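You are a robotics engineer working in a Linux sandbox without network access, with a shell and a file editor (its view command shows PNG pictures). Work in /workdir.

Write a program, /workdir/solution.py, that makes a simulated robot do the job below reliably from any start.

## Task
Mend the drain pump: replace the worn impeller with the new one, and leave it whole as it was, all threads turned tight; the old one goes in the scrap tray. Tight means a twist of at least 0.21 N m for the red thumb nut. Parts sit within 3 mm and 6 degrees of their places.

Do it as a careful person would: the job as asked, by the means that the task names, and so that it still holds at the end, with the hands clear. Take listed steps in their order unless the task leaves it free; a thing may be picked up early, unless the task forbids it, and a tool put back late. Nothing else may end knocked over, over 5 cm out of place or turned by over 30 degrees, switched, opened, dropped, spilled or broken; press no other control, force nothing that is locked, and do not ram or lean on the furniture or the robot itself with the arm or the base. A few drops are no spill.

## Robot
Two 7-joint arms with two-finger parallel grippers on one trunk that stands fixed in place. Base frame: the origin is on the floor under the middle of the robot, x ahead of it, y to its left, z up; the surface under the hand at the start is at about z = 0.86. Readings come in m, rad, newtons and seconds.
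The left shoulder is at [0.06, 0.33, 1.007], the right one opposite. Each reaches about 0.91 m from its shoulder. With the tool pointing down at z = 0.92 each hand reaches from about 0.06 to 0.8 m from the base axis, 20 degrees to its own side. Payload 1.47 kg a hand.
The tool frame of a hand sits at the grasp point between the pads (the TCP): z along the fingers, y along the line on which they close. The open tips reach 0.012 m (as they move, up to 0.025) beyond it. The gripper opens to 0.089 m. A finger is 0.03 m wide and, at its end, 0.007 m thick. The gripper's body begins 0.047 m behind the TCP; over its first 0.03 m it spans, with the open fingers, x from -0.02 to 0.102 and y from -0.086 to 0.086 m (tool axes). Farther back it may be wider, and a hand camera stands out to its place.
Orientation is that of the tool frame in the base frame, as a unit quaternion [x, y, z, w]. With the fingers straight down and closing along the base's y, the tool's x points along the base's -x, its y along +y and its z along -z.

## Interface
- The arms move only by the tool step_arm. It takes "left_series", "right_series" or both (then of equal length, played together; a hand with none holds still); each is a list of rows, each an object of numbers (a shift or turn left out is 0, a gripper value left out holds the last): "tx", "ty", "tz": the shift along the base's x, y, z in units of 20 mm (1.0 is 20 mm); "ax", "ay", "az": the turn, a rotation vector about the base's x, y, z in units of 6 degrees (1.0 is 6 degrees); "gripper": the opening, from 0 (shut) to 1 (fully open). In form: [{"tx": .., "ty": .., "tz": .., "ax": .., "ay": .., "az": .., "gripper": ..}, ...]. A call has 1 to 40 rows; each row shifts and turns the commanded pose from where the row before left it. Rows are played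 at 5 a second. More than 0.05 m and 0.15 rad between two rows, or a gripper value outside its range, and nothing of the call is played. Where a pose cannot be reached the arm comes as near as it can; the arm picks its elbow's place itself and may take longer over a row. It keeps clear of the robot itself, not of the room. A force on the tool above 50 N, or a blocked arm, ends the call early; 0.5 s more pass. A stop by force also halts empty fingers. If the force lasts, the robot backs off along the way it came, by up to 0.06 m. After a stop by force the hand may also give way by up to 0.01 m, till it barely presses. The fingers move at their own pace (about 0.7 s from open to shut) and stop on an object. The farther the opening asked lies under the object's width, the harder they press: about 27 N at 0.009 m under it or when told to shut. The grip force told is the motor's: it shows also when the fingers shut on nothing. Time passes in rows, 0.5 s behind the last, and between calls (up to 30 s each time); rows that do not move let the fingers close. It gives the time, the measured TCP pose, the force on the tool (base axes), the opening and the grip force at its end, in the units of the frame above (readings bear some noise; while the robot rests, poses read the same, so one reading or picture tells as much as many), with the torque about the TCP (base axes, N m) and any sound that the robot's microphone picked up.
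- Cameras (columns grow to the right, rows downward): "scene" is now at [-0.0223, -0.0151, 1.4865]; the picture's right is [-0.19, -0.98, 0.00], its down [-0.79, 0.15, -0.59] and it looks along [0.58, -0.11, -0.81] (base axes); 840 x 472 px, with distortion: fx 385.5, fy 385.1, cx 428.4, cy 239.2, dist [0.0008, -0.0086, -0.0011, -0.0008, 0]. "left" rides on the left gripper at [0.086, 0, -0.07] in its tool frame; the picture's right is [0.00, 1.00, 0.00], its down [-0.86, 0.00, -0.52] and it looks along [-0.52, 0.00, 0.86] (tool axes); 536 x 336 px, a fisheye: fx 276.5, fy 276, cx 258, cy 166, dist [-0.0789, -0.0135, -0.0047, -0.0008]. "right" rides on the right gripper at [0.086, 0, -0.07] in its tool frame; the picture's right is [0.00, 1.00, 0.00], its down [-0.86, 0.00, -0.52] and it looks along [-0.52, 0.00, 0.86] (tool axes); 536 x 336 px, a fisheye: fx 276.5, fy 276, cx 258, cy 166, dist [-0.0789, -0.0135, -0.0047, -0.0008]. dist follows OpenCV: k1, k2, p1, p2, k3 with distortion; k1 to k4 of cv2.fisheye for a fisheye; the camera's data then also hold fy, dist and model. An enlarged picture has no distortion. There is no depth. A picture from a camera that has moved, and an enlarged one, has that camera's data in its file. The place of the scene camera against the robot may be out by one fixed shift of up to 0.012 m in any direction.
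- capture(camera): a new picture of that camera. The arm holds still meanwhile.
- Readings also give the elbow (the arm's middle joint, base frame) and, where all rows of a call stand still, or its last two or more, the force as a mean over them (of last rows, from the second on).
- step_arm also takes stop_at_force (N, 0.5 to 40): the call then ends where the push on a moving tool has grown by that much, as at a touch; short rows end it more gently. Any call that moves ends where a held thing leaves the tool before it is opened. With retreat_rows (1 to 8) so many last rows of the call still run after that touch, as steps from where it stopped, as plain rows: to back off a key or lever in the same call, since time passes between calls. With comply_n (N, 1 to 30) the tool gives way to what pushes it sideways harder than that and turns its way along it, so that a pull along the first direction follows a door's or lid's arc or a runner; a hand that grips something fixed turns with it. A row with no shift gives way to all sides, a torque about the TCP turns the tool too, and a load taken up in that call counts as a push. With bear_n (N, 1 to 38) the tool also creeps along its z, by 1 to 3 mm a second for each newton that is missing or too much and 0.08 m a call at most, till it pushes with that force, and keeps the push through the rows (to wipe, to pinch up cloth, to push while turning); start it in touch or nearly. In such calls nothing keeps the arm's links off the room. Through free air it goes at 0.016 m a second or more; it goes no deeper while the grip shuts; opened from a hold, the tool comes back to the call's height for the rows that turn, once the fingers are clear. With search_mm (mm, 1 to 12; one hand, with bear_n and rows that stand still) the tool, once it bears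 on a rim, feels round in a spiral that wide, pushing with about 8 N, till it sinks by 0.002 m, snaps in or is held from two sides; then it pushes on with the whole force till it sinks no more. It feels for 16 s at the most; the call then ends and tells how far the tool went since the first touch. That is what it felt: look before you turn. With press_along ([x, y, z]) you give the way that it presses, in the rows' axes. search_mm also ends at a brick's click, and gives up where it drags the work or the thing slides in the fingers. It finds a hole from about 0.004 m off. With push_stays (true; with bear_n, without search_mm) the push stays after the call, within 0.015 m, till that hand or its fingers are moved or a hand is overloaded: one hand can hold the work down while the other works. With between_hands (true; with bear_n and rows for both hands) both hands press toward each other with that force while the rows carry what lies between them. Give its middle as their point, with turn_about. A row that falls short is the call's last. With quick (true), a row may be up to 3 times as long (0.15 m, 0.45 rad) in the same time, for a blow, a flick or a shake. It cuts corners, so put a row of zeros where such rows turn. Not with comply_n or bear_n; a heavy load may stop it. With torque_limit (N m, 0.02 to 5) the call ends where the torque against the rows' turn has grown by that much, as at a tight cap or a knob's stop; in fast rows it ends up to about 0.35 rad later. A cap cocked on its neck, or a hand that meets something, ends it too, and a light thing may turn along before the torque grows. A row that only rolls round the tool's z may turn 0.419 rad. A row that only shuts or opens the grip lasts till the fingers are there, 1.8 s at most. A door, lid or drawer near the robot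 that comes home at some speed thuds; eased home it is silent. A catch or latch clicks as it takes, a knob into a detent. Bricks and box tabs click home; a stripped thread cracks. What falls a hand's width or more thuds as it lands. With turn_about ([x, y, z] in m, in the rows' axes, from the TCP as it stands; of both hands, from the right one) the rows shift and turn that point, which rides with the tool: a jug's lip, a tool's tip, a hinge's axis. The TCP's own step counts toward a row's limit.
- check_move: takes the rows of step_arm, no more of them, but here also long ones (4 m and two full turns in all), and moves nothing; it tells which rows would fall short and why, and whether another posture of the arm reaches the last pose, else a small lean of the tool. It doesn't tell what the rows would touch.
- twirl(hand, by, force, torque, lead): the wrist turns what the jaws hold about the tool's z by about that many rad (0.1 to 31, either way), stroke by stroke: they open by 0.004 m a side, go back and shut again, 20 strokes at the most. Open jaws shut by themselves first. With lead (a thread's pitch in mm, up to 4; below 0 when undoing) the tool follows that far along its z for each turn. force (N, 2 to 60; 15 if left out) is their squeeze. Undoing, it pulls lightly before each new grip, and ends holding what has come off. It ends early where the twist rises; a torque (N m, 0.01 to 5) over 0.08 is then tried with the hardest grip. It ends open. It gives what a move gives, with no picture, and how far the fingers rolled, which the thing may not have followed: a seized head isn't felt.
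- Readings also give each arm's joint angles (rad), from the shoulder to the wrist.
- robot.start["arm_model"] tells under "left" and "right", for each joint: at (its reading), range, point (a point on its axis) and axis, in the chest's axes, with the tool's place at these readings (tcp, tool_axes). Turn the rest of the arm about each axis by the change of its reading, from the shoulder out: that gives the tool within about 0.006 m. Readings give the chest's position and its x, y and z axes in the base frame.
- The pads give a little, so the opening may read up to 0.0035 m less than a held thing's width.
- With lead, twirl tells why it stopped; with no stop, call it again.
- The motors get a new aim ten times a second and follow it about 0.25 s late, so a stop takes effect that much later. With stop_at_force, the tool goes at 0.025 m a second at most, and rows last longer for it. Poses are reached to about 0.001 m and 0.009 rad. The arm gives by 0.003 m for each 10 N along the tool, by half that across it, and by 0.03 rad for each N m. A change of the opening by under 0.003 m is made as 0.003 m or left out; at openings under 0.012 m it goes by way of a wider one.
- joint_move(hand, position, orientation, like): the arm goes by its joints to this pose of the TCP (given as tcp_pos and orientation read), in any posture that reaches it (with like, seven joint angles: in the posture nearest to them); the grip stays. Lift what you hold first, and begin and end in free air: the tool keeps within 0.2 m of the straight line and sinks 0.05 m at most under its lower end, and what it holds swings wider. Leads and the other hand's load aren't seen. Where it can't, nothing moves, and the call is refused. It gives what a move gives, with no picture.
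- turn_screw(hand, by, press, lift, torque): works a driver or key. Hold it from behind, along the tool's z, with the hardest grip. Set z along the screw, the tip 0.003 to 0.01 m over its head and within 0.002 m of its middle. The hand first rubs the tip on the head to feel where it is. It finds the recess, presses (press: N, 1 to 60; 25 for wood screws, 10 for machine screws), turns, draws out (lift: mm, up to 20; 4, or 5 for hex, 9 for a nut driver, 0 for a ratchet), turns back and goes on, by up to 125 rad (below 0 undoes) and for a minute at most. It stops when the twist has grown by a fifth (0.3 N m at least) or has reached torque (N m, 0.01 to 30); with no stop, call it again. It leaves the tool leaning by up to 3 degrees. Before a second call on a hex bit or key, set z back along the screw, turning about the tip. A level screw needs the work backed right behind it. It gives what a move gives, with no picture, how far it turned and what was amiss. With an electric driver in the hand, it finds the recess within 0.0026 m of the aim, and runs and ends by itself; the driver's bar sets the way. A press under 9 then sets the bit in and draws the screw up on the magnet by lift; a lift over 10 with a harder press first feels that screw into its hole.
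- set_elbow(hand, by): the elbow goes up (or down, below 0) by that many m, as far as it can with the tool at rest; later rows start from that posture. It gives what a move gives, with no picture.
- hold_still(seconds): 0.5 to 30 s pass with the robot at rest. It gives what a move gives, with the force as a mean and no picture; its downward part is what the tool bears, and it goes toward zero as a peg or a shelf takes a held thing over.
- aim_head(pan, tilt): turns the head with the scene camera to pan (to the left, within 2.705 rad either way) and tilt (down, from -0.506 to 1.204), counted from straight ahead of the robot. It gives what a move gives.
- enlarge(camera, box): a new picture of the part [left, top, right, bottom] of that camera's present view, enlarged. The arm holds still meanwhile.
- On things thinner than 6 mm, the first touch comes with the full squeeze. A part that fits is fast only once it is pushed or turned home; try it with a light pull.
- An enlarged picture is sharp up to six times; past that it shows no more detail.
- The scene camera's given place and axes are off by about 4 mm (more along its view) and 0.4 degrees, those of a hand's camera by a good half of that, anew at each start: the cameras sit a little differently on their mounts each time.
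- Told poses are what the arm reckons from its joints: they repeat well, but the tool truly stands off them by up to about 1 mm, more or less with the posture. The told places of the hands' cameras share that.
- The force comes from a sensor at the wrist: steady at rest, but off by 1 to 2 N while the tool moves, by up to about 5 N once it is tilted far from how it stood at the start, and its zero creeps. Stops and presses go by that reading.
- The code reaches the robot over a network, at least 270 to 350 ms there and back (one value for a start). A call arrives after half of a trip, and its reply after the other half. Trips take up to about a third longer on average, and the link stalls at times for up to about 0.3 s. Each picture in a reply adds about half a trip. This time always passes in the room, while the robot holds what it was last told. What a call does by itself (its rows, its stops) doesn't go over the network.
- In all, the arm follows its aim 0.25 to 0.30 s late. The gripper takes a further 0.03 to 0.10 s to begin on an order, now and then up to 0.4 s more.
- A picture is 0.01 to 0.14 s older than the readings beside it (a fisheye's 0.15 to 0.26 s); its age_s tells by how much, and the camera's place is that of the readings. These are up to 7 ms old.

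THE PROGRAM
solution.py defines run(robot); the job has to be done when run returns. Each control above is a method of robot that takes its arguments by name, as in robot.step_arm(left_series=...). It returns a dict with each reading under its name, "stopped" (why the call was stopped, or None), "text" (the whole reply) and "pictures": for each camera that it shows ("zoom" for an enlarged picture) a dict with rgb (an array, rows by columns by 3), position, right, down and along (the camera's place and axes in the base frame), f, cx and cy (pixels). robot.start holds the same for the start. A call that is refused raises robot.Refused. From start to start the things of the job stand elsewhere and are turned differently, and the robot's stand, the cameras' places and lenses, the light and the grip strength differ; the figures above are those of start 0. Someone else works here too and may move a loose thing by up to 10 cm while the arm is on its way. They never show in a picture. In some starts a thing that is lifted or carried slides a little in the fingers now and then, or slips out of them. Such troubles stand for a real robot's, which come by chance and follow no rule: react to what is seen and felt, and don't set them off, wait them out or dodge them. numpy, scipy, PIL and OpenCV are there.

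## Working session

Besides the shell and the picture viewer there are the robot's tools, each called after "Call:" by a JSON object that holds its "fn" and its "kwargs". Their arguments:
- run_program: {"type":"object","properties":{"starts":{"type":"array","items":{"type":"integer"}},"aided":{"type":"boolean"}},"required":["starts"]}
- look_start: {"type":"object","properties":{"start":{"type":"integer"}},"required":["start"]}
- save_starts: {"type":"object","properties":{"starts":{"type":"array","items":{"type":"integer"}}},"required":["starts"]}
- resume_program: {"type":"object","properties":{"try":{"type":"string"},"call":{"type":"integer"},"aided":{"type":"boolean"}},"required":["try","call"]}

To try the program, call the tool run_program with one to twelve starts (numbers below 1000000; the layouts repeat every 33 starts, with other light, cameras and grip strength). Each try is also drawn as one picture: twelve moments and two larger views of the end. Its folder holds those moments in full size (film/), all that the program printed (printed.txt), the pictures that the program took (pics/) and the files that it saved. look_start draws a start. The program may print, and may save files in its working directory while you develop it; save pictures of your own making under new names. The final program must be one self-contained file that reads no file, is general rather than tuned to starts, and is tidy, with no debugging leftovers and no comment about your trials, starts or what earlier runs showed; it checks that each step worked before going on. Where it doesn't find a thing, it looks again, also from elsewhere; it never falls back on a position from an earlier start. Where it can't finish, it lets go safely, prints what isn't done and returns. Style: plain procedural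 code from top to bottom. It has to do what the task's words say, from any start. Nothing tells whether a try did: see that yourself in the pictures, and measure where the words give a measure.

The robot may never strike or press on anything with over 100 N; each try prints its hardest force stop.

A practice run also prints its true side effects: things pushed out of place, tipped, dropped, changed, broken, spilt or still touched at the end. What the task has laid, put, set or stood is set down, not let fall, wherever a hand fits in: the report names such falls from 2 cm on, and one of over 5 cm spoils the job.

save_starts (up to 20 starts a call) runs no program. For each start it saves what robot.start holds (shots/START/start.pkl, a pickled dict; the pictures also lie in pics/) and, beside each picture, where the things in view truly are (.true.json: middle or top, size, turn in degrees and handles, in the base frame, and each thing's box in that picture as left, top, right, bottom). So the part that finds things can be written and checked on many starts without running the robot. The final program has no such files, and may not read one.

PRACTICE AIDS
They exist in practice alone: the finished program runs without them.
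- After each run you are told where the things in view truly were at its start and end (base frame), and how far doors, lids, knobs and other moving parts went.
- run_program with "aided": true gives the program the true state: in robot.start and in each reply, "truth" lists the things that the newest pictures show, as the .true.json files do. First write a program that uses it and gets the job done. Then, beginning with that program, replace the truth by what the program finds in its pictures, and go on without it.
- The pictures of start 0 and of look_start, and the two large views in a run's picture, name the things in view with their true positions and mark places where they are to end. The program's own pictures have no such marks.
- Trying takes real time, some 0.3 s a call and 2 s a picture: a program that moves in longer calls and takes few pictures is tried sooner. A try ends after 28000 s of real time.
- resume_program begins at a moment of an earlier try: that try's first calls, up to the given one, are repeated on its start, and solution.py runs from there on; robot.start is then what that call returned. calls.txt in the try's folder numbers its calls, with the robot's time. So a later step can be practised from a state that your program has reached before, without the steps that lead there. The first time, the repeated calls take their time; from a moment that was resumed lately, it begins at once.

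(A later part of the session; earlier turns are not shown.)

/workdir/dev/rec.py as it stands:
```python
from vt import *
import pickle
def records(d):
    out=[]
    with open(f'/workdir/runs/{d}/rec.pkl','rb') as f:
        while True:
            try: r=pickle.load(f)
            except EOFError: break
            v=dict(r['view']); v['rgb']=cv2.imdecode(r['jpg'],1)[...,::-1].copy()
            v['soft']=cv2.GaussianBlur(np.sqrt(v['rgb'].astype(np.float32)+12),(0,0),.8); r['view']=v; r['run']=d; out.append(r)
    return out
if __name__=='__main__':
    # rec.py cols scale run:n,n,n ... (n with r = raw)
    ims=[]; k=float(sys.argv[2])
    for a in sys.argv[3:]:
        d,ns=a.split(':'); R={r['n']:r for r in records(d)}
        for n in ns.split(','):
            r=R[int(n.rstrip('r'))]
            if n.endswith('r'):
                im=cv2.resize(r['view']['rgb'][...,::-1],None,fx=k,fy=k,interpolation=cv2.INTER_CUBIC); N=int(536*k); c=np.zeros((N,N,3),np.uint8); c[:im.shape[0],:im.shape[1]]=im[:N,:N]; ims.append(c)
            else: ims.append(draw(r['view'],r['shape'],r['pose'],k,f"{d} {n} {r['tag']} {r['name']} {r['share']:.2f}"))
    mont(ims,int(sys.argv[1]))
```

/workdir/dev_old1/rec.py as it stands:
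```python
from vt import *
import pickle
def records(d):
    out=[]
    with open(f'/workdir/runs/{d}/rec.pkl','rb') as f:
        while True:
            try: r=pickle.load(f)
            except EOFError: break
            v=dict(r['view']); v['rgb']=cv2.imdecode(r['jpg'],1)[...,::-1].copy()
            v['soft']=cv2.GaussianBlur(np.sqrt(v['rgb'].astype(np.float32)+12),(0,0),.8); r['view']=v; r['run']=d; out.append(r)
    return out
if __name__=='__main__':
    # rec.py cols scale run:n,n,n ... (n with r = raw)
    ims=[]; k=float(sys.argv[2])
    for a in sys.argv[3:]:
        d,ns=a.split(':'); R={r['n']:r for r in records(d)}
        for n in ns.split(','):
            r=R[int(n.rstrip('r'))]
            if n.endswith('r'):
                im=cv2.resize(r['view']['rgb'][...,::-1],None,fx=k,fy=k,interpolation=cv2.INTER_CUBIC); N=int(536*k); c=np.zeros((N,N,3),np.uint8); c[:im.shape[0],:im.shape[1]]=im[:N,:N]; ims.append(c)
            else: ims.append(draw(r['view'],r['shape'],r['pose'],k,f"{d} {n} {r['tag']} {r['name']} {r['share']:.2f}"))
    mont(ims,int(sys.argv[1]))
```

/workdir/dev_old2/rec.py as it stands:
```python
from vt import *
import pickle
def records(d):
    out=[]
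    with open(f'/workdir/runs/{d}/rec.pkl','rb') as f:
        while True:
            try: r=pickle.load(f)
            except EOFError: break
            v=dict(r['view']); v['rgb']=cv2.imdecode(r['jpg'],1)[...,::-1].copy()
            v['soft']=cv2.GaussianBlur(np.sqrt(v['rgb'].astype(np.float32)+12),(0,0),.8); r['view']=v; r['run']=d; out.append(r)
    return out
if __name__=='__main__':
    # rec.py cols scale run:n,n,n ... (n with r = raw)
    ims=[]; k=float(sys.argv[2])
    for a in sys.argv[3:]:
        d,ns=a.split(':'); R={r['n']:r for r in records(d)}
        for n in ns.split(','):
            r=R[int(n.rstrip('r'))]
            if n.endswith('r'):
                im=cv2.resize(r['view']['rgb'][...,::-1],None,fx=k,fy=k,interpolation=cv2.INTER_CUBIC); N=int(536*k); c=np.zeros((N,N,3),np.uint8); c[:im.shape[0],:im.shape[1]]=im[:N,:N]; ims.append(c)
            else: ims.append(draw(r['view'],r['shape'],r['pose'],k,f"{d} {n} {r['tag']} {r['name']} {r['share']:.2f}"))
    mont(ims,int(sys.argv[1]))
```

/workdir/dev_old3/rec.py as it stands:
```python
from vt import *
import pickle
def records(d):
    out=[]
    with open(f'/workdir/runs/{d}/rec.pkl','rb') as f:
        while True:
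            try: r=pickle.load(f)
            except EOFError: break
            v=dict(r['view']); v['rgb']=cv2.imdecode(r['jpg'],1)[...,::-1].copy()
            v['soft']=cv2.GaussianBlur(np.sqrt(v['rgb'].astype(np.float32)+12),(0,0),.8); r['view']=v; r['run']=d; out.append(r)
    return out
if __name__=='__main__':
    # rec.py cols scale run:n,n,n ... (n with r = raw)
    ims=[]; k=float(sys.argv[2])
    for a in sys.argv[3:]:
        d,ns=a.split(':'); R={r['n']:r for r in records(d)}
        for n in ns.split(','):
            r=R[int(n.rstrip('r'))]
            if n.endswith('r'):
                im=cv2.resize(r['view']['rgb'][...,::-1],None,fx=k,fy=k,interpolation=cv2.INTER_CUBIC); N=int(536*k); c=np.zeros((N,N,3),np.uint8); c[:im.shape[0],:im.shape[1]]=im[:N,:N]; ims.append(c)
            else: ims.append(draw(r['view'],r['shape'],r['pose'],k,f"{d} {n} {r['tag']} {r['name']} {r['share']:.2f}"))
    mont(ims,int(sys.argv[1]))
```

```bash
cd /workdir && grep -B8 -A3 "worn impeller does not come out" runs/029_start134/log.txt | cut -c1-220; awk '/<70> fallen/,/<77> fallen/' runs/029_start134/log.txt | cut -c1-220; grep -A4 "<82> scan" runs/029_start132/log.txt | cut -c1-200;  awk '/<14> fallen/,/<21> glance/' runs/029_start146/log.txt | cut -c1-200; cd dev; python rec.py 4 0.8 029_start134:69,75 029_start132:83 029_start146:13,19 029_start129:21,23,24
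```

```text
  [251] t=553 r n=14 p=[545.1, -78.1, 990.0] yaw=111.0 e=[-0.2, 0.6, -0.9] F=[0.2, 0.5, -0.2] T=[-0.07, 0.03, 0.02] g=31.5 {'stop_at_force': 8} 
  [252] t=555 r n=5 p=[545.0, -78.9, 966.5] yaw=111.0 e=[-0.3, -0.2, -0.4] F=[-0.2, 0.2, -0.2] T=[-0.01, -0.03, 0.01] g=31.5 {'stop_at_force': 6} 
  [253] t=557 r n=2 p=[545.1, -78.8, 967.0] yaw=111.0 e=[-0.0, 0.0, 0.3] F=[0.0, 0.1, 0.1] T=[-0.01, -0.02, 0.02] g=14.1  
  [254] t=558 r n=7 p=[545.5, -78.6, 970.7] yaw=111.0 e=[0.0, 0.0, 0.0] F=[-1.5, -0.2, 3.5] T=[-0.12, 0.06, 0.0] g=14.1 {'stop_at_force': 7} stopped in row 3 (right hand): the force on the tool changed
  [255] t=560 r n=3 p=[545.6, -78.6, 969.1] yaw=111.0 e=[0.5, 0.2, 2.4] F=[-1.5, 0.4, 5.1] T=[-0.09, 0.09, 0.01] g=14.1 {'stop_at_force': 5} 
  [256] t=562 r n=2 p=[545.6, -78.6, 969.2] yaw=111.0 e=[0.2, 0.1, 1.1] F=[0.2, 0.4, 0.0] T=[-0.04, 0.04, 0.0] g=32.1  
  [257] t=564 r n=3 p=[544.9, -78.9, 992.9] yaw=111.0 e=[-0.5, -0.2, -5.2] F=[-0.1, 0.4, -0.4] T=[-0.06, -0.02, 0.0] g=32.1  
  [258] t=565 r n=1 p=[545.5, -78.4, 996.7] yaw=111.0 e=[0.1, 0.3, -1.4] F=[0.0, 0.4, -0.3] T=[-0.01, 0.03, 0.02] g=32.1  
!!!!! TROUBLE put the worn impeller in the tray the worn impeller does not come out ['scrap_worn:1475', 'take_out:1227', 'draw_out:1238']
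  [259] t=566 r n=2 p=[545.6, -79.4, 996.6] yaw=111.0 e=[0.1, -1.0, -0.1] F=[0.3, 0.3, 0.2] T=[-0.04, 0.03, 0.0] g=39.9  
  [260] t=571 r n=7 p=[545.0, -79.6, 1089.5] yaw=111.0 e=[-0.5, -1.2, -0.5] F=[0.2, 0.5, -0.2] T=[-0.07, 0.04, 0.0] g=39.9 {'stop_at_force': 12} 
  [261] t=573 r n=6 p=[542.1, -88.2, 1075.2] yaw=70.9 e=[0.0, -0.0, 0.2] F=[0.3, 0.4, 0.2] T=[-0.05, 0.05, 0.01] g=32.1  
  <70> fallen cover share=0.89 at=[470.6, -184.6, 858.6] yaw=-93.0 tilt=0.1 err=[0.1, 0.0, -1.4] dyaw=-0.0 truetilt=0
  [412] t=901 r n=13 p=[470.5, -184.2, 1089.7] yaw=6.8 e=[-0.2, 0.3, -0.3] F=[0.1, 0.4, 0.0] T=[-0.06, 0.03, 0.02] g=70.5  
  [413] t=902 r n=2 p=[470.5, -184.1, 1025.1] yaw=7.0 e=[-0.2, 0.4, 0.5] F=[0.2, 0.4, 0.4] T=[-0.05, 0.04, 0.01] g=44.4  
  [414] t=906 r n=14 p=[470.5, -184.4, 959.1] yaw=6.9 e=[-0.2, 0.1, -0.5] F=[-0.1, 0.4, -0.2] T=[-0.06, -0.01, 0.02] g=44.4 {'stop_at_force': 8} 
  [415] t=908 r n=5 p=[470.4, -184.6, 935.7] yaw=6.9 e=[-0.3, -0.1, 0.1] F=[0.1, 0.5, 0.1] T=[-0.06, 0.02, 0.02] g=44.4 {'stop_at_force': 6} 
  [416] t=909 r n=2 p=[470.5, -184.3, 936.1] yaw=7.0 e=[-0.0, 0.3, 0.5] F=[0.4, 0.1, 0.3] T=[-0.02, 0.06, 0.02] g=25.5  
  [417] t=912 r n=11 p=[470.4, -184.5, 966.8] yaw=7.0 e=[-0.1, 0.1, 0.2] F=[0.0, 0.3, -1.2] T=[-0.04, 0.0, 0.01] g=25.5 {'stop_at_force': 7} 
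  [418] t=914 r n=10 p=[470.6, -184.5, 1022.9] yaw=7.0 e=[0.0, 0.0, 0.0] F=[-0.2, 0.2, 0.1] T=[-0.02, -0.01, 0.0] g=15.3  stopped in row 5 (right hand): the held thing left the tool;
!!!!! TROUBLE put back the cover the cover slipped out of the fingers ['recover:1500', 'draw_out:1240', 'go:592', 'check_hold:580']
  [419] t=916 r n=2 p=[470.6, -184.6, 1022.9] yaw=7.0 e=[0.0, -0.1, 0.0] F=[-0.1, 0.4, 0.1] T=[-0.05, 0.0, 0.02] g=40.5  
  [420] t=919 r n=5 p=[470.4, -184.8, 1089.5] yaw=7.0 e=[-0.2, -0.3, -0.5] F=[-0.1, 0.6, -0.4] T=[-0.08, 0.01, 0.02] g=40.5 {'stop_at_force': 12} 
  [421] t=922 r n=8 p=[534.1, -62.9, 1105.1] yaw=-53.1 e=[0.8, -0.1, 0.1] F=[0.3, 0.5, -0.2] T=[-0.07, 0.05, 0.02] g=70.5  
  [423] t=925 r n=10 p=[527.1, -87.6, 1105.2] yaw=27.7 e=[-0.5, 0.4, 0.2] F=[0.2, 0.6, -0.1] T=[-0.08, 0.04, 0.02] g=70.5  
  [425] t=929 r n=10 p=[551.8, -97.7, 1104.9] yaw=107.5 e=[0.4, 0.1, -0.1] F=[0.8, 0.6, -0.3] T=[-0.07, 0.12, 0.01] g=70.5  
  <71> fallen cover share=0.25 at=[578.9, -69.9, 965.3] yaw=-101.1 tilt=10.5 err=[102.8, 116.6, 103.3] dyaw=-0.1 truetilt=0
  <72> fallen cover share=0.25 at=[578.9, -69.9, 965.3] yaw=-101.1 tilt=10.5 err=[102.8, 116.6, 103.3] dyaw=-0.1 truetilt=0
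  <73> fallen cover share=0.25 at=[578.9, -69.9, 965.3] yaw=-101.1 tilt=10.5 err=[102.8, 116.6, 103.3] dyaw=-0.1 truetilt=0
  [427] t=938 r n=21 p=[461.1, -167.0, 1105.5] yaw=-60.7 e=[0.0, 0.3, 0.5] F=[0.2, 0.0, 0.3] T=[0.02, 0.04, 0.02] g=70.5  
  [429] t=942 r n=10 p=[452.2, -190.6, 1104.8] yaw=19.7 e=[0.2, 0.9, -0.2] F=[0.5, 0.6, -0.1] T=[-0.07, 0.08, 0.02] g=70.5  
  [431] t=945 r n=10 p=[474.3, -204.7, 1105.6] yaw=99.7 e=[0.1, -0.2, 0.6] F=[0.5, 0.2, 0.1] T=[-0.02, 0.09, 0.02] g=70.5  
  <74> fallen cover share=0.96 at=[470.4, -189.6, 858.8] yaw=-101.0 tilt=0.1 err=[0.0, 0.4, -1.2] dyaw=-0.0 truetilt=0
  <75> fallen cover share=0.96 at=[470.4, -189.6, 858.8] yaw=-101.0 tilt=0.1 err=[0.0, 0.4, -1.2] dyaw=-0.0 truetilt=0
  <76> fallen cover share=0.96 at=[470.4, -189.6, 858.8] yaw=-101.0 tilt=0.1 err=[0.0, 0.4, -1.2] dyaw=-0.0 truetilt=0
  [433] t=956 r n=11 p=[470.3, -189.8, 1089.5] yaw=8.8 e=[0.0, -0.1, -0.5] F=[0.3, 1.1, -0.3] T=[-0.14, 0.06, 0.01] g=70.5  
  [434] t=958 r n=2 p=[470.2, -189.7, 1024.7] yaw=8.9 e=[-0.1, -0.0, -0.1] F=[0.2, 0.5, 0.0] T=[-0.06, 0.03, 0.01] g=44.4  
  [435] t=961 r n=13 p=[470.4, -189.8, 960.1] yaw=8.9 e=[0.1, -0.1, 0.3] F=[0.6, 0.7, -0.3] T=[-0.09, 0.09, 0.02] g=44.4 {'stop_at_force': 8} 
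  [436] t=963 r n=5 p=[469.7, -189.9, 935.7] yaw=8.9 e=[-0.6, -0.2, -0.1] F=[0.3, 0.3, -0.1] T=[-0.03, 0.06, 0.03] g=44.4 {'stop_at_force': 6} 
  [437] t=964 r n=1 p=[470.2, -189.2, 936.0] yaw=8.9 e=[-0.1, 0.5, 0.2] F=[0.1, 0.4, -0.3] T=[-0.03, 0.03, 0.01] g=44.4  
  [438] t=966 r n=2 p=[470.0, -189.2, 935.8] yaw=8.9 e=[-0.2, 0.2, -0.1] F=[-0.2, 0.2, -0.2] T=[0.03, 0.02, 0.02] g=24.3  
  [439] t=969 r n=11 p=[470.5, -189.5, 966.9] yaw=8.9 e=[0.3, -0.1, -0.0] F=[0.3, 0.6, -1.3] T=[-0.08, 0.06, 0.01] g=24.0 {'stop_at_force': 7} 
  [440] t=971 r n=10 p=[470.5, -189.5, 1009.7] yaw=8.9 e=[0.0, 0.0, 0.0] F=[0.1, 0.5, -0.2] T=[-0.06, 0.02, 0.01] g=15.3  stopped in row 4 (right hand): the held thing left the tool;
!!!!! TROUBLE put back the cover the cover slipped out of the fingers ['recover:1500', 'draw_out:1240', 'go:592', 'check_hold:580']
  [441] t=972 r n=2 p=[470.5, -189.6, 1009.8] yaw=8.9 e=[0.0, -0.1, 0.1] F=[0.0, 0.5, -0.5] T=[-0.07, 0.02, 0.01] g=40.5  
  [442] t=977 r n=6 p=[470.3, -189.9, 1090.0] yaw=8.9 e=[-0.2, -0.4, 0.0] F=[0.3, 0.5, -0.3] T=[-0.06, 0.05, 0.01] g=40.5 {'stop_at_force': 12} 
  [443] t=979 r n=9 p=[462.0, -172.4, 1105.2] yaw=-61.3 e=[0.5, -0.1, 0.2] F=[0.3, 0.8, -0.3] T=[-0.1, 0.06, 0.01] g=70.5  
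  [445] t=983 r n=10 p=[451.5, -196.2, 1105.4] yaw=18.8 e=[-0.6, 0.1, 0.4] F=[0.6, 0.5, 0.3] T=[-0.05, 0.1, 0.02] g=70.5  
  [447] t=986 r n=10 p=[473.6, -209.7, 1104.6] yaw=99.3 e=[-0.6, -0.1, -0.4] F=[-0.1, 0.3, -0.3] T=[-0.04, -0.01, 0.01] g=70.5  
  <77> fallen cover share=0.44 at=[481.7, -190.4, 859.5] yaw=-125.6 tilt=9.8 err=[-6.3, -7.6, -0.8] dyaw=19.4 truetilt=0
  <82> scan second nut share=0.38 at=[390.4, -186.1, 860.3] yaw=-43.2 tilt=0.0 err=[3.4, -30.1, -126.7] dyaw=101.8 truetilt=0
  [462] t=1053 r n=6 p=[269.2, -201.5, 1200.1] yaw=31.4 e=[-0.8, -0.3, 0.1] F=[0.5, 0.8, 0.4] T=[-0.09, 0.07, 0.01] g=70.3  
  [463] t=1056 r n=9 p=[279.5, -521.0, 1249.7] yaw=-41.0 e=[-0.5, -1.0, -0.3] F=[0.6, 0.4, 0.4] T=[-0.05, 0.08, 0.0] g=70.3  
  <83> scan second nut share=0.74 at=[641.9, -129.4, 858.0] yaw=-43.2 tilt=0.0 err=[6.9, -1.4, -2.0] dyaw=57.8 truetilt=180
  [465] t=1060 r n=11 p=[270.1, -127.9, 1200.1] yaw=43.8 e=[0.1, 1.5, 0.1] F=[0.6, 0.6, 0.2] T=[-0.08, 0.1, 0.01] g=70.3  
  <14> fallen first nut share=0.61 at=[342.4, -140.3, 982.2] yaw=-0.7 tilt=0.2 err=[-0.6, -0.3, -4.8] dyaw=-4.7 truetilt=180
  [97] t=228 r n=3 p=[342.8, -140.9, 1089.5] yaw=127.8 e=[0.4, -0.5, -0.5] F=[0.0, 0.5, 0.3] T=[-0.05, 0.0, 0.01] g=69.6  
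  [98] t=229 r n=2 p=[342.9, -140.4, 1033.3] yaw=127.5 e=[0.5, -0.0, 0.1] F=[-0.3, 0.0, 0.3] T=[0.0, -0.06, 0.01] g=37.6  
  [99] t=231 r n=5 p=[343.2, -140.5, 1022.2] yaw=127.5 e=[0.0, 0.0, 0.0] F=[0.2, 0.2, 0.5] T=[-0.03, 0.0, 0.01] g=37.6 {'stop_at_force': 6} stopped in row 5 (right hand): the force on the tool changed
!!!!! TROUBLE take off the first nut the fingers met something on their way down ['recover:1497', 'reach_down:1135']
  [100] t=233 r n=2 p=[342.2, -140.7, 1022.7] yaw=128.0 e=[-1.0, -0.2, 0.5] F=[0.5, 0.0, 0.7] T=[-0.04, 0.01, 0.0] g=40.9  
  [101] t=236 r n=5 p=[341.9, -140.6, 1090.0] yaw=128.0 e=[-1.3, -0.1, 0.0] F=[-0.2, 0.3, 0.3] T=[-0.04, -0.05, 0.01] g=40.9 {'stop_at_force': 12} 
  [102] t=242 r n=22 p=[360.4, -151.6, 1105.6] yaw=-53.0 e=[-0.6, -0.0, 0.6] F=[0.2, 0.2, 0.2] T=[-0.03, 0.02, 0.01] g=69.6  
  [104] t=245 r n=10 p=[354.9, -176.6, 1105.1] yaw=27.8 e=[-0.4, 0.1, 0.1] F=[-0.4, 0.0, 0.4] T=[0.01, -0.06, 0.01] g=69.6  
  [106] t=248 r n=10 p=[379.0, -186.5, 1105.4] yaw=107.7 e=[-0.1, 0.1, 0.4] F=[-0.3, 0.6, 0.7] T=[-0.07, -0.04, 0.01] g=69.6  
  <15> fallen first nut share=0.62 at=[341.5, -140.8, 981.9] yaw=-1.7 tilt=5.1 err=[-0.9, -0.3, -5.1] dyaw=-5.7 truetilt=180
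  <16> fallen first nut share=0.62 at=[341.5, -140.8, 981.9] yaw=-1.7 tilt=5.1 err=[-0.9, -0.3, -5.1] dyaw=-5.7 truetilt=180
  <17> fallen first nut share=0.62 at=[341.5, -140.8, 981.9] yaw=-1.7 tilt=5.1 err=[-0.9, -0.3, -5.1] dyaw=-5.7 truetilt=180
  [108] t=252 r n=3 p=[342.0, -140.1, 1090.2] yaw=127.1 e=[-0.1, 0.2, 0.2] F=[-0.2, 0.2, 0.3] T=[-0.03, -0.03, 0.02] g=69.6  
  [109] t=253 r n=2 p=[341.8, -140.8, 1034.4] yaw=126.9 e=[-0.3, -0.5, 0.3] F=[-0.5, 0.1, 0.5] T=[0.0, -0.07, 0.01] g=37.6  
  [110] t=255 r n=5 p=[342.2, -140.6, 1022.2] yaw=126.8 e=[0.0, 0.0, 0.0] F=[0.8, -0.8, 1.0] T=[-0.02, 0.03, -0.01] g=37.6 {'stop_at_force': 6} stopped in row 5 (right hand): the force on the tool cha
!!!!! TROUBLE take off the first nut the fingers met something on their way down ['recover:1497', 'reach_down:1135']
  [111] t=256 r n=2 p=[342.3, -140.5, 1022.3] yaw=126.8 e=[0.1, 0.1, 0.1] F=[0.2, 0.2, 0.5] T=[-0.03, 0.02, 0.01] g=40.9  
  [112] t=260 r n=5 p=[341.9, -140.6, 1089.7] yaw=126.8 e=[-0.3, 0.0, -0.3] F=[0.2, 0.1, 0.5] T=[-0.01, 0.03, 0.01] g=40.9 {'stop_at_force': 12} 
  [113] t=265 r n=22 p=[361.7, -151.0, 1105.5] yaw=-52.9 e=[0.7, 0.6, 0.5] F=[0.0, 0.1, 0.0] T=[0.01, 0.0, 0.02] g=69.6  
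  [115] t=268 r n=10 p=[356.4, -176.7, 1105.6] yaw=27.7 e=[1.1, 0.0, 0.6] F=[0.4, 0.2, 0.4] T=[-0.01, 0.05, 0.02] g=69.6  
  [117] t=272 r n=10 p=[378.7, -186.5, 1105.4] yaw=107.8 e=[-0.4, 0.1, 0.4] F=[0.1, 0.1, 0.3] T=[-0.02, 0.0, 0.01] g=69.6  
  <18> fallen first nut share=0.80 at=[384.4, -219.0, 986.4] yaw=-1.6 tilt=0.6 err=[-0.5, -0.1, -0.6] dyaw=76.4 truetilt=0
  <19> fallen first nut share=0.80 at=[384.4, -219.0, 986.4] yaw=-1.6 tilt=0.6 err=[-0.5, -0.1, -0.6] dyaw=76.4 truetilt=0
  <20> fallen first nut share=0.80 at=[384.4, -219.0, 986.4] yaw=-1.6 tilt=0.6 err=[-0.5, -0.1, -0.6] dyaw=76.4 truetilt=0
  [119] t=275 r n=1 p=[384.1, -218.6, 1089.9] yaw=107.2 e=[-0.4, 0.5, -0.1] F=[0.0, -0.2, 0.0] T=[0.03, 0.0, 0.01] g=69.6  
  [120] t=276 r n=2 p=[384.4, -219.2, 1037.9] yaw=107.2 e=[-0.1, -0.1, 0.5] F=[0.3, 0.0, 0.5] T=[0.01, 0.05, 0.01] g=37.6  
  [121] t=278 r n=5 p=[384.7, -218.7, 1013.1] yaw=106.7 e=[0.2, 0.4, -0.3] F=[-0.1, 0.1, 0.4] T=[0.0, -0.03, 0.02] g=37.6 {'stop_at_force': 6} 
  [122] t=279 r n=2 p=[384.5, -218.8, 1013.5] yaw=106.7 e=[-0.1, 0.1, 0.3] F=[-0.9, -0.6, 0.7] T=[0.05, -0.02, -0.01] g=27.7  
  [123] t=281 r n=9 p=[383.7, -219.2, 1013.5] yaw=106.7 e=[0.0, 0.0, 0.0] F=[-3.2, -1.3, 0.3] T=[0.04, 0.02, -0.01] g=27.7 {'stop_at_force': 7} stopped in row 3 (right hand): the force on the tool cha
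  [124] t=282 r n=1 p=[383.8, -219.0, 1013.5] yaw=107.0 e=[-0.8, -0.1, 0.3] F=[-5.8, -1.4, 0.7] T=[-0.02, 0.02, 0.02] g=27.7 {'stop_at_force': 5} 
  [125] t=284 r n=2 p=[383.7, -219.0, 1013.4] yaw=107.0 e=[-0.4, -0.1, 0.0] F=[0.0, -0.3, 0.5] T=[0.07, -0.01, 0.02] g=37.6  
  [126] t=285 r n=3 p=[384.8, -218.2, 1043.3] yaw=107.0 e=[0.7, 0.7, -0.1] F=[0.2, 0.0, -0.1] T=[0.02, 0.02, 0.02] g=37.6  
!!!!! TROUBLE take off the first nut the first nut does not come out ['recover:1500', 'draw_out:1238']
  [127] t=287 r n=2 p=[384.8, -218.3, 1043.0] yaw=107.0 e=[0.0, -0.1, -0.3] F=[0.0, 0.1, 0.0] T=[0.0, 0.0, 0.01] g=40.9  
  [128] t=290 r n=4 p=[385.3, -218.9, 1090.0] yaw=107.0 e=[0.5, -0.7, -0.0] F=[0.1, 0.6, 0.2] T=[-0.07, 0.02, 0.0] g=40.9 {'stop_at_force': 12} 
  [129] t=291 r n=1 p=[385.3, -219.0, 1090.0] yaw=107.0 e=[0.8, 0.1, 0.0] F=[0.2, 0.5, 0.2] T=[-0.07, 0.03, 0.01] g=37.6  
  <21> glance first nut share=0.15 at=[383.0, -217.9, 860.0] yaw=-1.6 tilt=0.0 err=[-1.0, 1.1, -127.0] dyaw=75.4 truetilt=0
```

View /workdir/tmp/a.png

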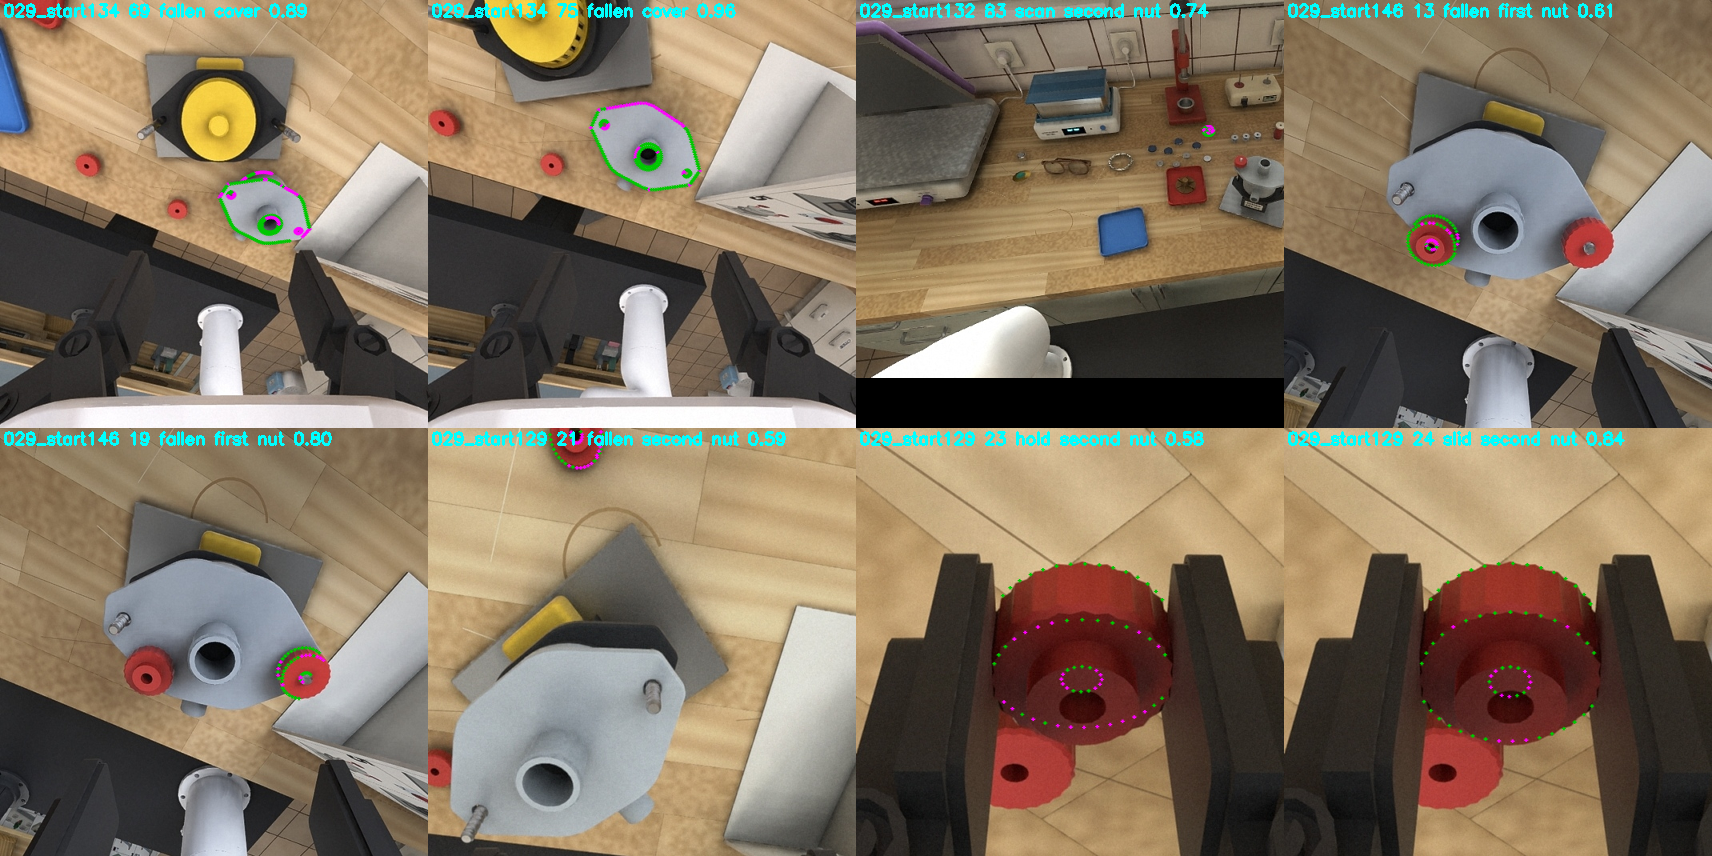

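```bash
cd /workdir; ls; ls dev; wc -l dev/p*.py; cat dev/build.py; cat dev/p1_geo.py dev/p2_models.py
```

```text
dev
dev_old1
dev_old2
dev_old3
pics
runs
shots
solution.py
start0
tmp
base.py
build.py
cal0.py
debug.py
dims.py
e1.py
e2.py
h1.py
m2.py
m3.py
m4.py
m5.py
m6.py
maps.py
meas.py
p1_geo.py
p2_models.py
p3_fit.py
p4_search.py
p5_motion.py
p6_space.py
p7_look.py
p8_job.py
plan.py
rec.py
sm.py
vt.py
  104 dev/p1_geo.py
   99 dev/p2_models.py
  147 dev/p3_fit.py
  102 dev/p4_search.py
  195 dev/p5_motion.py
  177 dev/p6_space.py
  284 dev/p7_look.py
  466 dev/p8_job.py
   16 dev/plan.py
 1590 total
"""build.py [final] [stop=N] [state=path]"""
import sys, re, glob, pickle, zlib, base64
args = dict(a.split('=') if '=' in a else (a, 1) for a in sys.argv[1:])
src = ''.join(open(f).read() for f in sorted(glob.glob('/workdir/dev/p[0-9]_*.py')))
lines = src.split('\n')
if 'final' in args:
    lines = [l.replace('#F ', '') for l in lines if not l.endswith('#D')]
    out = '\n'.join(lines)
else:
    out = '\n'.join(l for l in lines if not l.strip().startswith('#F ')) + open('/workdir/dev/debug.py').read()
    out += f"\nSTOP_AFTER = {args.get('stop', 99)}\nSTATE = None\n"
    if 'state' in args:
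        raw = open(args['state'], 'rb').read()
        print('resume at call', pickle.loads(raw)['calls'])
        out += f"import zlib, base64\nSTATE = zlib.decompress(base64.b64decode({base64.b64encode(zlib.compress(raw))!r}))\n"
    if 'extra' in args:
        out += open(args['extra']).read()
open('/workdir/solution.py', 'w').write(out)
compile(out, 'solution.py', 'exec'); print(len(out.split('\n')), 'lines')
import math

import cv2
import numpy as np
from scipy import ndimage
from scipy.optimize import least_squares
from scipy.spatial.transform import Rotation

TABLE = 0.86
TALL = TABLE + 0.27      # how high unknown large things are taken to stand
TRAVEL = TABLE + 0.23    # the TCP's height for crossing the worktop
HIGH = TABLE + 0.34      # the TCP's height for passing over tall things
SHOULDER = {'left': np.array([0.06, 0.33, 1.007]), 'right': np.array([0.06, -0.33, 1.007])}
ASIDE = {'left': (0.28, 0.5), 'right': (0.28, -0.52)}
PITCH = 0.001
THREAD = 0.006           # how far over its seat a nut leaves the thread
TIGHT = 0.21             # the twist, in N m, that a nut has to bear
LEAN = 0.22              # how far the tool may lean to make up for a part that sits aslant in it
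SEATED = 0.0025          # the height over its seat up to which a part counts as in its place
GOOD_FIT = 0.55          # the share of a shape's edges that a picture has to show
CELL = 0.004
GRID = np.stack(np.meshgrid(np.arange(0.1, 0.9, CELL), np.arange(-0.7, 0.7, CELL), [TABLE], indexing='ij'), -1)[:, :, 0]


# ---------------------------------------------------------------- geometry

def frame(position, turn=(0, 0, 0)):
    """A 4 x 4 pose from a position and a rotation vector."""
    pose = np.eye(4)
    pose[:3, :3] = Rotation.from_rotvec(turn).as_matrix()
    pose[:3, 3] = position
    return pose


def upright(xy, z, yaw=0.0):
    return frame([xy[0], xy[1], z], [0, 0, yaw])


def apply(pose, points):
    return np.asarray(points, float) @ pose[:3, :3].T + pose[:3, 3]


def wrap(angle, period=2 * math.pi):
    return (angle + period / 2) % period - period / 2


def heading(angle):
    return np.array([math.cos(angle), math.sin(angle)])


def yaw_of(pose):
    return math.atan2(pose[1, 0], pose[0, 0])


def tilt_of(pose):
    return math.acos(min(1.0, abs(pose[2, 2])))


def turned_to(pose, yaw):
    """A pose turned about its own z till it has this yaw."""
    return pose @ upright([0, 0], 0, yaw - yaw_of(pose))


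def project(view, points):
    """Pixels of base-frame points in a picture."""
    local = (np.asarray(points, float) - view['pose'][:3, 3]) @ view['pose'][:3, :3]
    x, y, z = local[..., 0], local[..., 1], np.maximum(local[..., 2], 1e-3)
    k = view.get('dist')
    if view.get('model') == 'fisheye':
        r = np.hypot(x, y) + 1e-12
        t = np.arctan2(r, local[..., 2])
        scale = t * (1 + k[0] * t ** 2 + k[1] * t ** 4 + k[2] * t ** 6 + k[3] * t ** 8) / r
    elif k is not None:
        r2 = np.minimum((x * x + y * y) / (z * z), 2.5)
        scale = (1 + k[0] * r2 + k[1] * r2 ** 2) / z
    else:
        scale = 1 / z
    return np.stack([view['f'] * x * scale + view['cx'],
                     view.get('fy', view['f']) * y * scale + view['cy']], -1)


def sample(image, pixels):
    pixels = np.asarray(pixels, np.float32)
    flat = pixels.reshape(-1, 2)
    spare = -len(flat) % 1024
    grid = np.concatenate([flat, np.zeros((spare, 2), np.float32)]).reshape(-1, 1024, 2)
    values = cv2.remap(image, grid, None, cv2.INTER_LINEAR, borderMode=cv2.BORDER_REPLICATE)
    return values.reshape(-1, *image.shape[2:])[:len(flat)].reshape(*pixels.shape[:-1], *image.shape[2:])


def in_picture(view, pixels, margin=3):
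    rows, columns = view['rgb'].shape[:2]
    return ((pixels > margin) & (pixels < [columns - margin, rows - margin])).all(-1)


def make_view(picture):
    """A picture with its camera's pose and a smoothed copy that lifts the shadows."""
    view = dict(picture)
    axes = np.array([picture['right'], picture['down'], picture['along']], float).T
    view['pose'] = frame(picture['position'], Rotation.from_matrix(axes).as_rotvec())
    view['told'] = view['pose']
    view['soft'] = cv2.GaussianBlur(np.sqrt(picture['rgb'].astype(np.float32) + 12), (0, 0), 0.8)
    view['blockers'] = []
    return view


# ---------------------------------------------------------------- shapes of the parts
# A shape is a list of upright convex prisms. Figures are in mm, from the middle of its foot.
# The cover's spout and the motor's plug are drawn on both sides, so that a half turn changes nothing.

def circle(radius, x=0.0):
    angles = np.linspace(0, 2 * math.pi, max(16, int(3 * radius)), endpoint=False)
    return np.stack([x + radius * np.cos(angles), radius * np.sin(angles)], 1)


def polygon(corners, spacing=3.0):
    corners = np.array(corners, float)
    pieces = []
    for a, b in zip(corners, np.roll(corners, -1, 0)):
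        count = max(1, round(np.linalg.norm(b - a) / spacing))
        pieces.append(a + np.outer(np.arange(count) / count, b - a))
    return np.concatenate(pieces)


def mirrored(quarter):
    """The outline that has these corners in each of its four quarters."""
    half = list(quarter) + [(-x, y) for x, y in reversed(quarter)]
    return polygon(half + [(-x, -y) for x, y in half])


def box(x0, x1, y0, y1):
    return np.array([(x1, y0), (x1, y1), (x0, y1), (x0, y0)], float)


def prism(outline, low, top, edges, solid=True):
    return dict(outline=outline / 1000, low=low / 1000, top=top / 1000, edges=edges, solid=solid)


def rim(outline, z, edges='near far'):
    return prism(outline, z, z, edges, False)


def raised(shape, z, x=0.0):
    return [dict(p, outline=p['outline'] + [x, 0], low=p['low'] + z, top=p['top'] + z) for p in shape]


def vane(angle):
    c, s = heading(angle)
    return polygon(box(9, 25, -1, 1), 2.0) @ np.array([[c, s], [-s, c]])


def fingers(gap):
    """The two fingers in the tool frame, a little oversize."""
    shape = []
    for side in (1, -1):
        for thick, low, top in ((9, -25, 26), (17, -25, 12), (45, -60, -12)):
            near, far = side * (gap * 500 - 0.8), side * (gap * 500 + thick)
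            shape.append(prism(box(-16, 16, min(near, far), max(near, far)), low, top, ''))
    return shape


def ring(radius, z, x=0.0):
    return [(x + radius * math.cos(a), radius * math.sin(a), z) for a in np.arange(8) * math.pi / 4 + 0.3]


STUD = 0.053
FLANGE = mirrored([(63.9, 9.9), (32.2, 35.2), (25, 39.3), (17, 40.9)])
NUT = [prism(circle(13.93), 5.85, 14.9, 'far foot'), rim(circle(13.24), 16, 'near'), rim(circle(3), 16)]
COVER = [prism(circle(38.7), 0, 44, 'foot'), prism(box(-11, 11, -61, 61), 12, 34, ''), prism(FLANGE, 44, 48.6, 'near far'),
         rim(circle(3.95, 53), 48.6), rim(circle(3.95, -53), 48.6),
         prism(circle(12.5), 48.6, 76, ''), rim(circle(13), 76), rim(circle(10.25), 76)]
STRAINER = [prism(circle(33.4), 0, 6, 'foot'), prism(circle(31.1), 6, 31.8, 'near far'),
            prism(circle(8.05), 31.8, 44.5, 'sides'), rim(circle(6.5), 46)]
IMPELLER = [prism(circle(27.1), 0, 3, 'near far foot'), prism(circle(6.95), 3, 24.5, 'far'), rim(circle(5.5), 26, 'near')]
VANES = [rim(vane(k * math.pi / 3), 10) for k in range(6)]
MOTOR = [prism(mirrored([(79.9, 54.9)]), 0, 6, 'near far'), prism(box(-22, 22, -48, 48), 5, 45, ''),
         prism(FLANGE, 64, 68.4, 'near far'), rim(circle(38.6), 77.8), rim(circle(33.85), 77.8), rim(circle(2), 85),
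         prism(circle(2.95, 53), 70, 147, 'sides'), rim(circle(2, 53), 148),
         prism(circle(2.95, -53), 70, 147, 'sides'), rim(circle(2, -53), 148)]
TRAY = [rim(mirrored([(60, 42), (57.5, 47.5), (52, 50)]), 12)]

# period: the turn after which a part looks the same, 0 if it is round. hold: the TCP's height over its foot.
# seat: its foot's place in the pump. entry: the height over the seat at which it is clear of the pump.
NUT_FACTS = dict(shape=NUT, colour='red', probes=ring(8, 15), period=0, radius=0.014, height=0.016,
                 hold=0.027, width=0.028, opening=0.038, entry=0.022, side=math.pi / 2)
IMPELLER_FACTS = dict(shape=IMPELLER, probes=ring(20, 4), period=0, radius=0.027, height=0.026,
                      hold=0.037, width=0.014, opening=0.032, entry=0.016, seat=(0, 0, 0.07),
                      side=0.75 * math.pi)
PARTS = {
    'first nut': dict(NUT_FACTS, seat=(-STUD, 0, 0.127)),
    'second nut': dict(NUT_FACTS, seat=(STUD, 0, 0.127)),
    'cover': dict(shape=COVER, colour='grey', probes=ring(30, 49), period=math.pi, radius=0.065, height=0.076,
                  hold=0.077, width=0.026, opening=0.044, entry=0.027, seat=(0, 0, 0.078), side=math.pi / 2),
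    'strainer': dict(shape=STRAINER, colour='yellow', probes=ring(22, 34), period=0, radius=0.034, height=0.046,
                     hold=0.06, width=0.016, opening=0.032, entry=0.027, seat=(0, 0, 0.07), side=0.75 * math.pi),
    'worn impeller': dict(IMPELLER_FACTS, colour='tan'),
    'new impeller': dict(IMPELLER_FACTS, colour='grey', shape=IMPELLER + VANES, period=math.pi / 3),
    'tray': dict(shape=TRAY, colour='red', period=math.pi, radius=0.075, height=0.012,
                 probes=[(x, y, 6) for x in (-48, -24, 0, 24, 48) for y in (-38, -12, 12, 38)]),
    'pump': dict(shape=MOTOR, colour='grey', period=math.pi, radius=0.07, height=0.148,
                 probes=[(x, y, 70) for x in (-42, 42) for y in (-20, 0, 20)] + [(x, y, 6) for x in (-65, 65) for y in (-40, 40)]),
}
NUTS = ('first nut', 'second nut')
```

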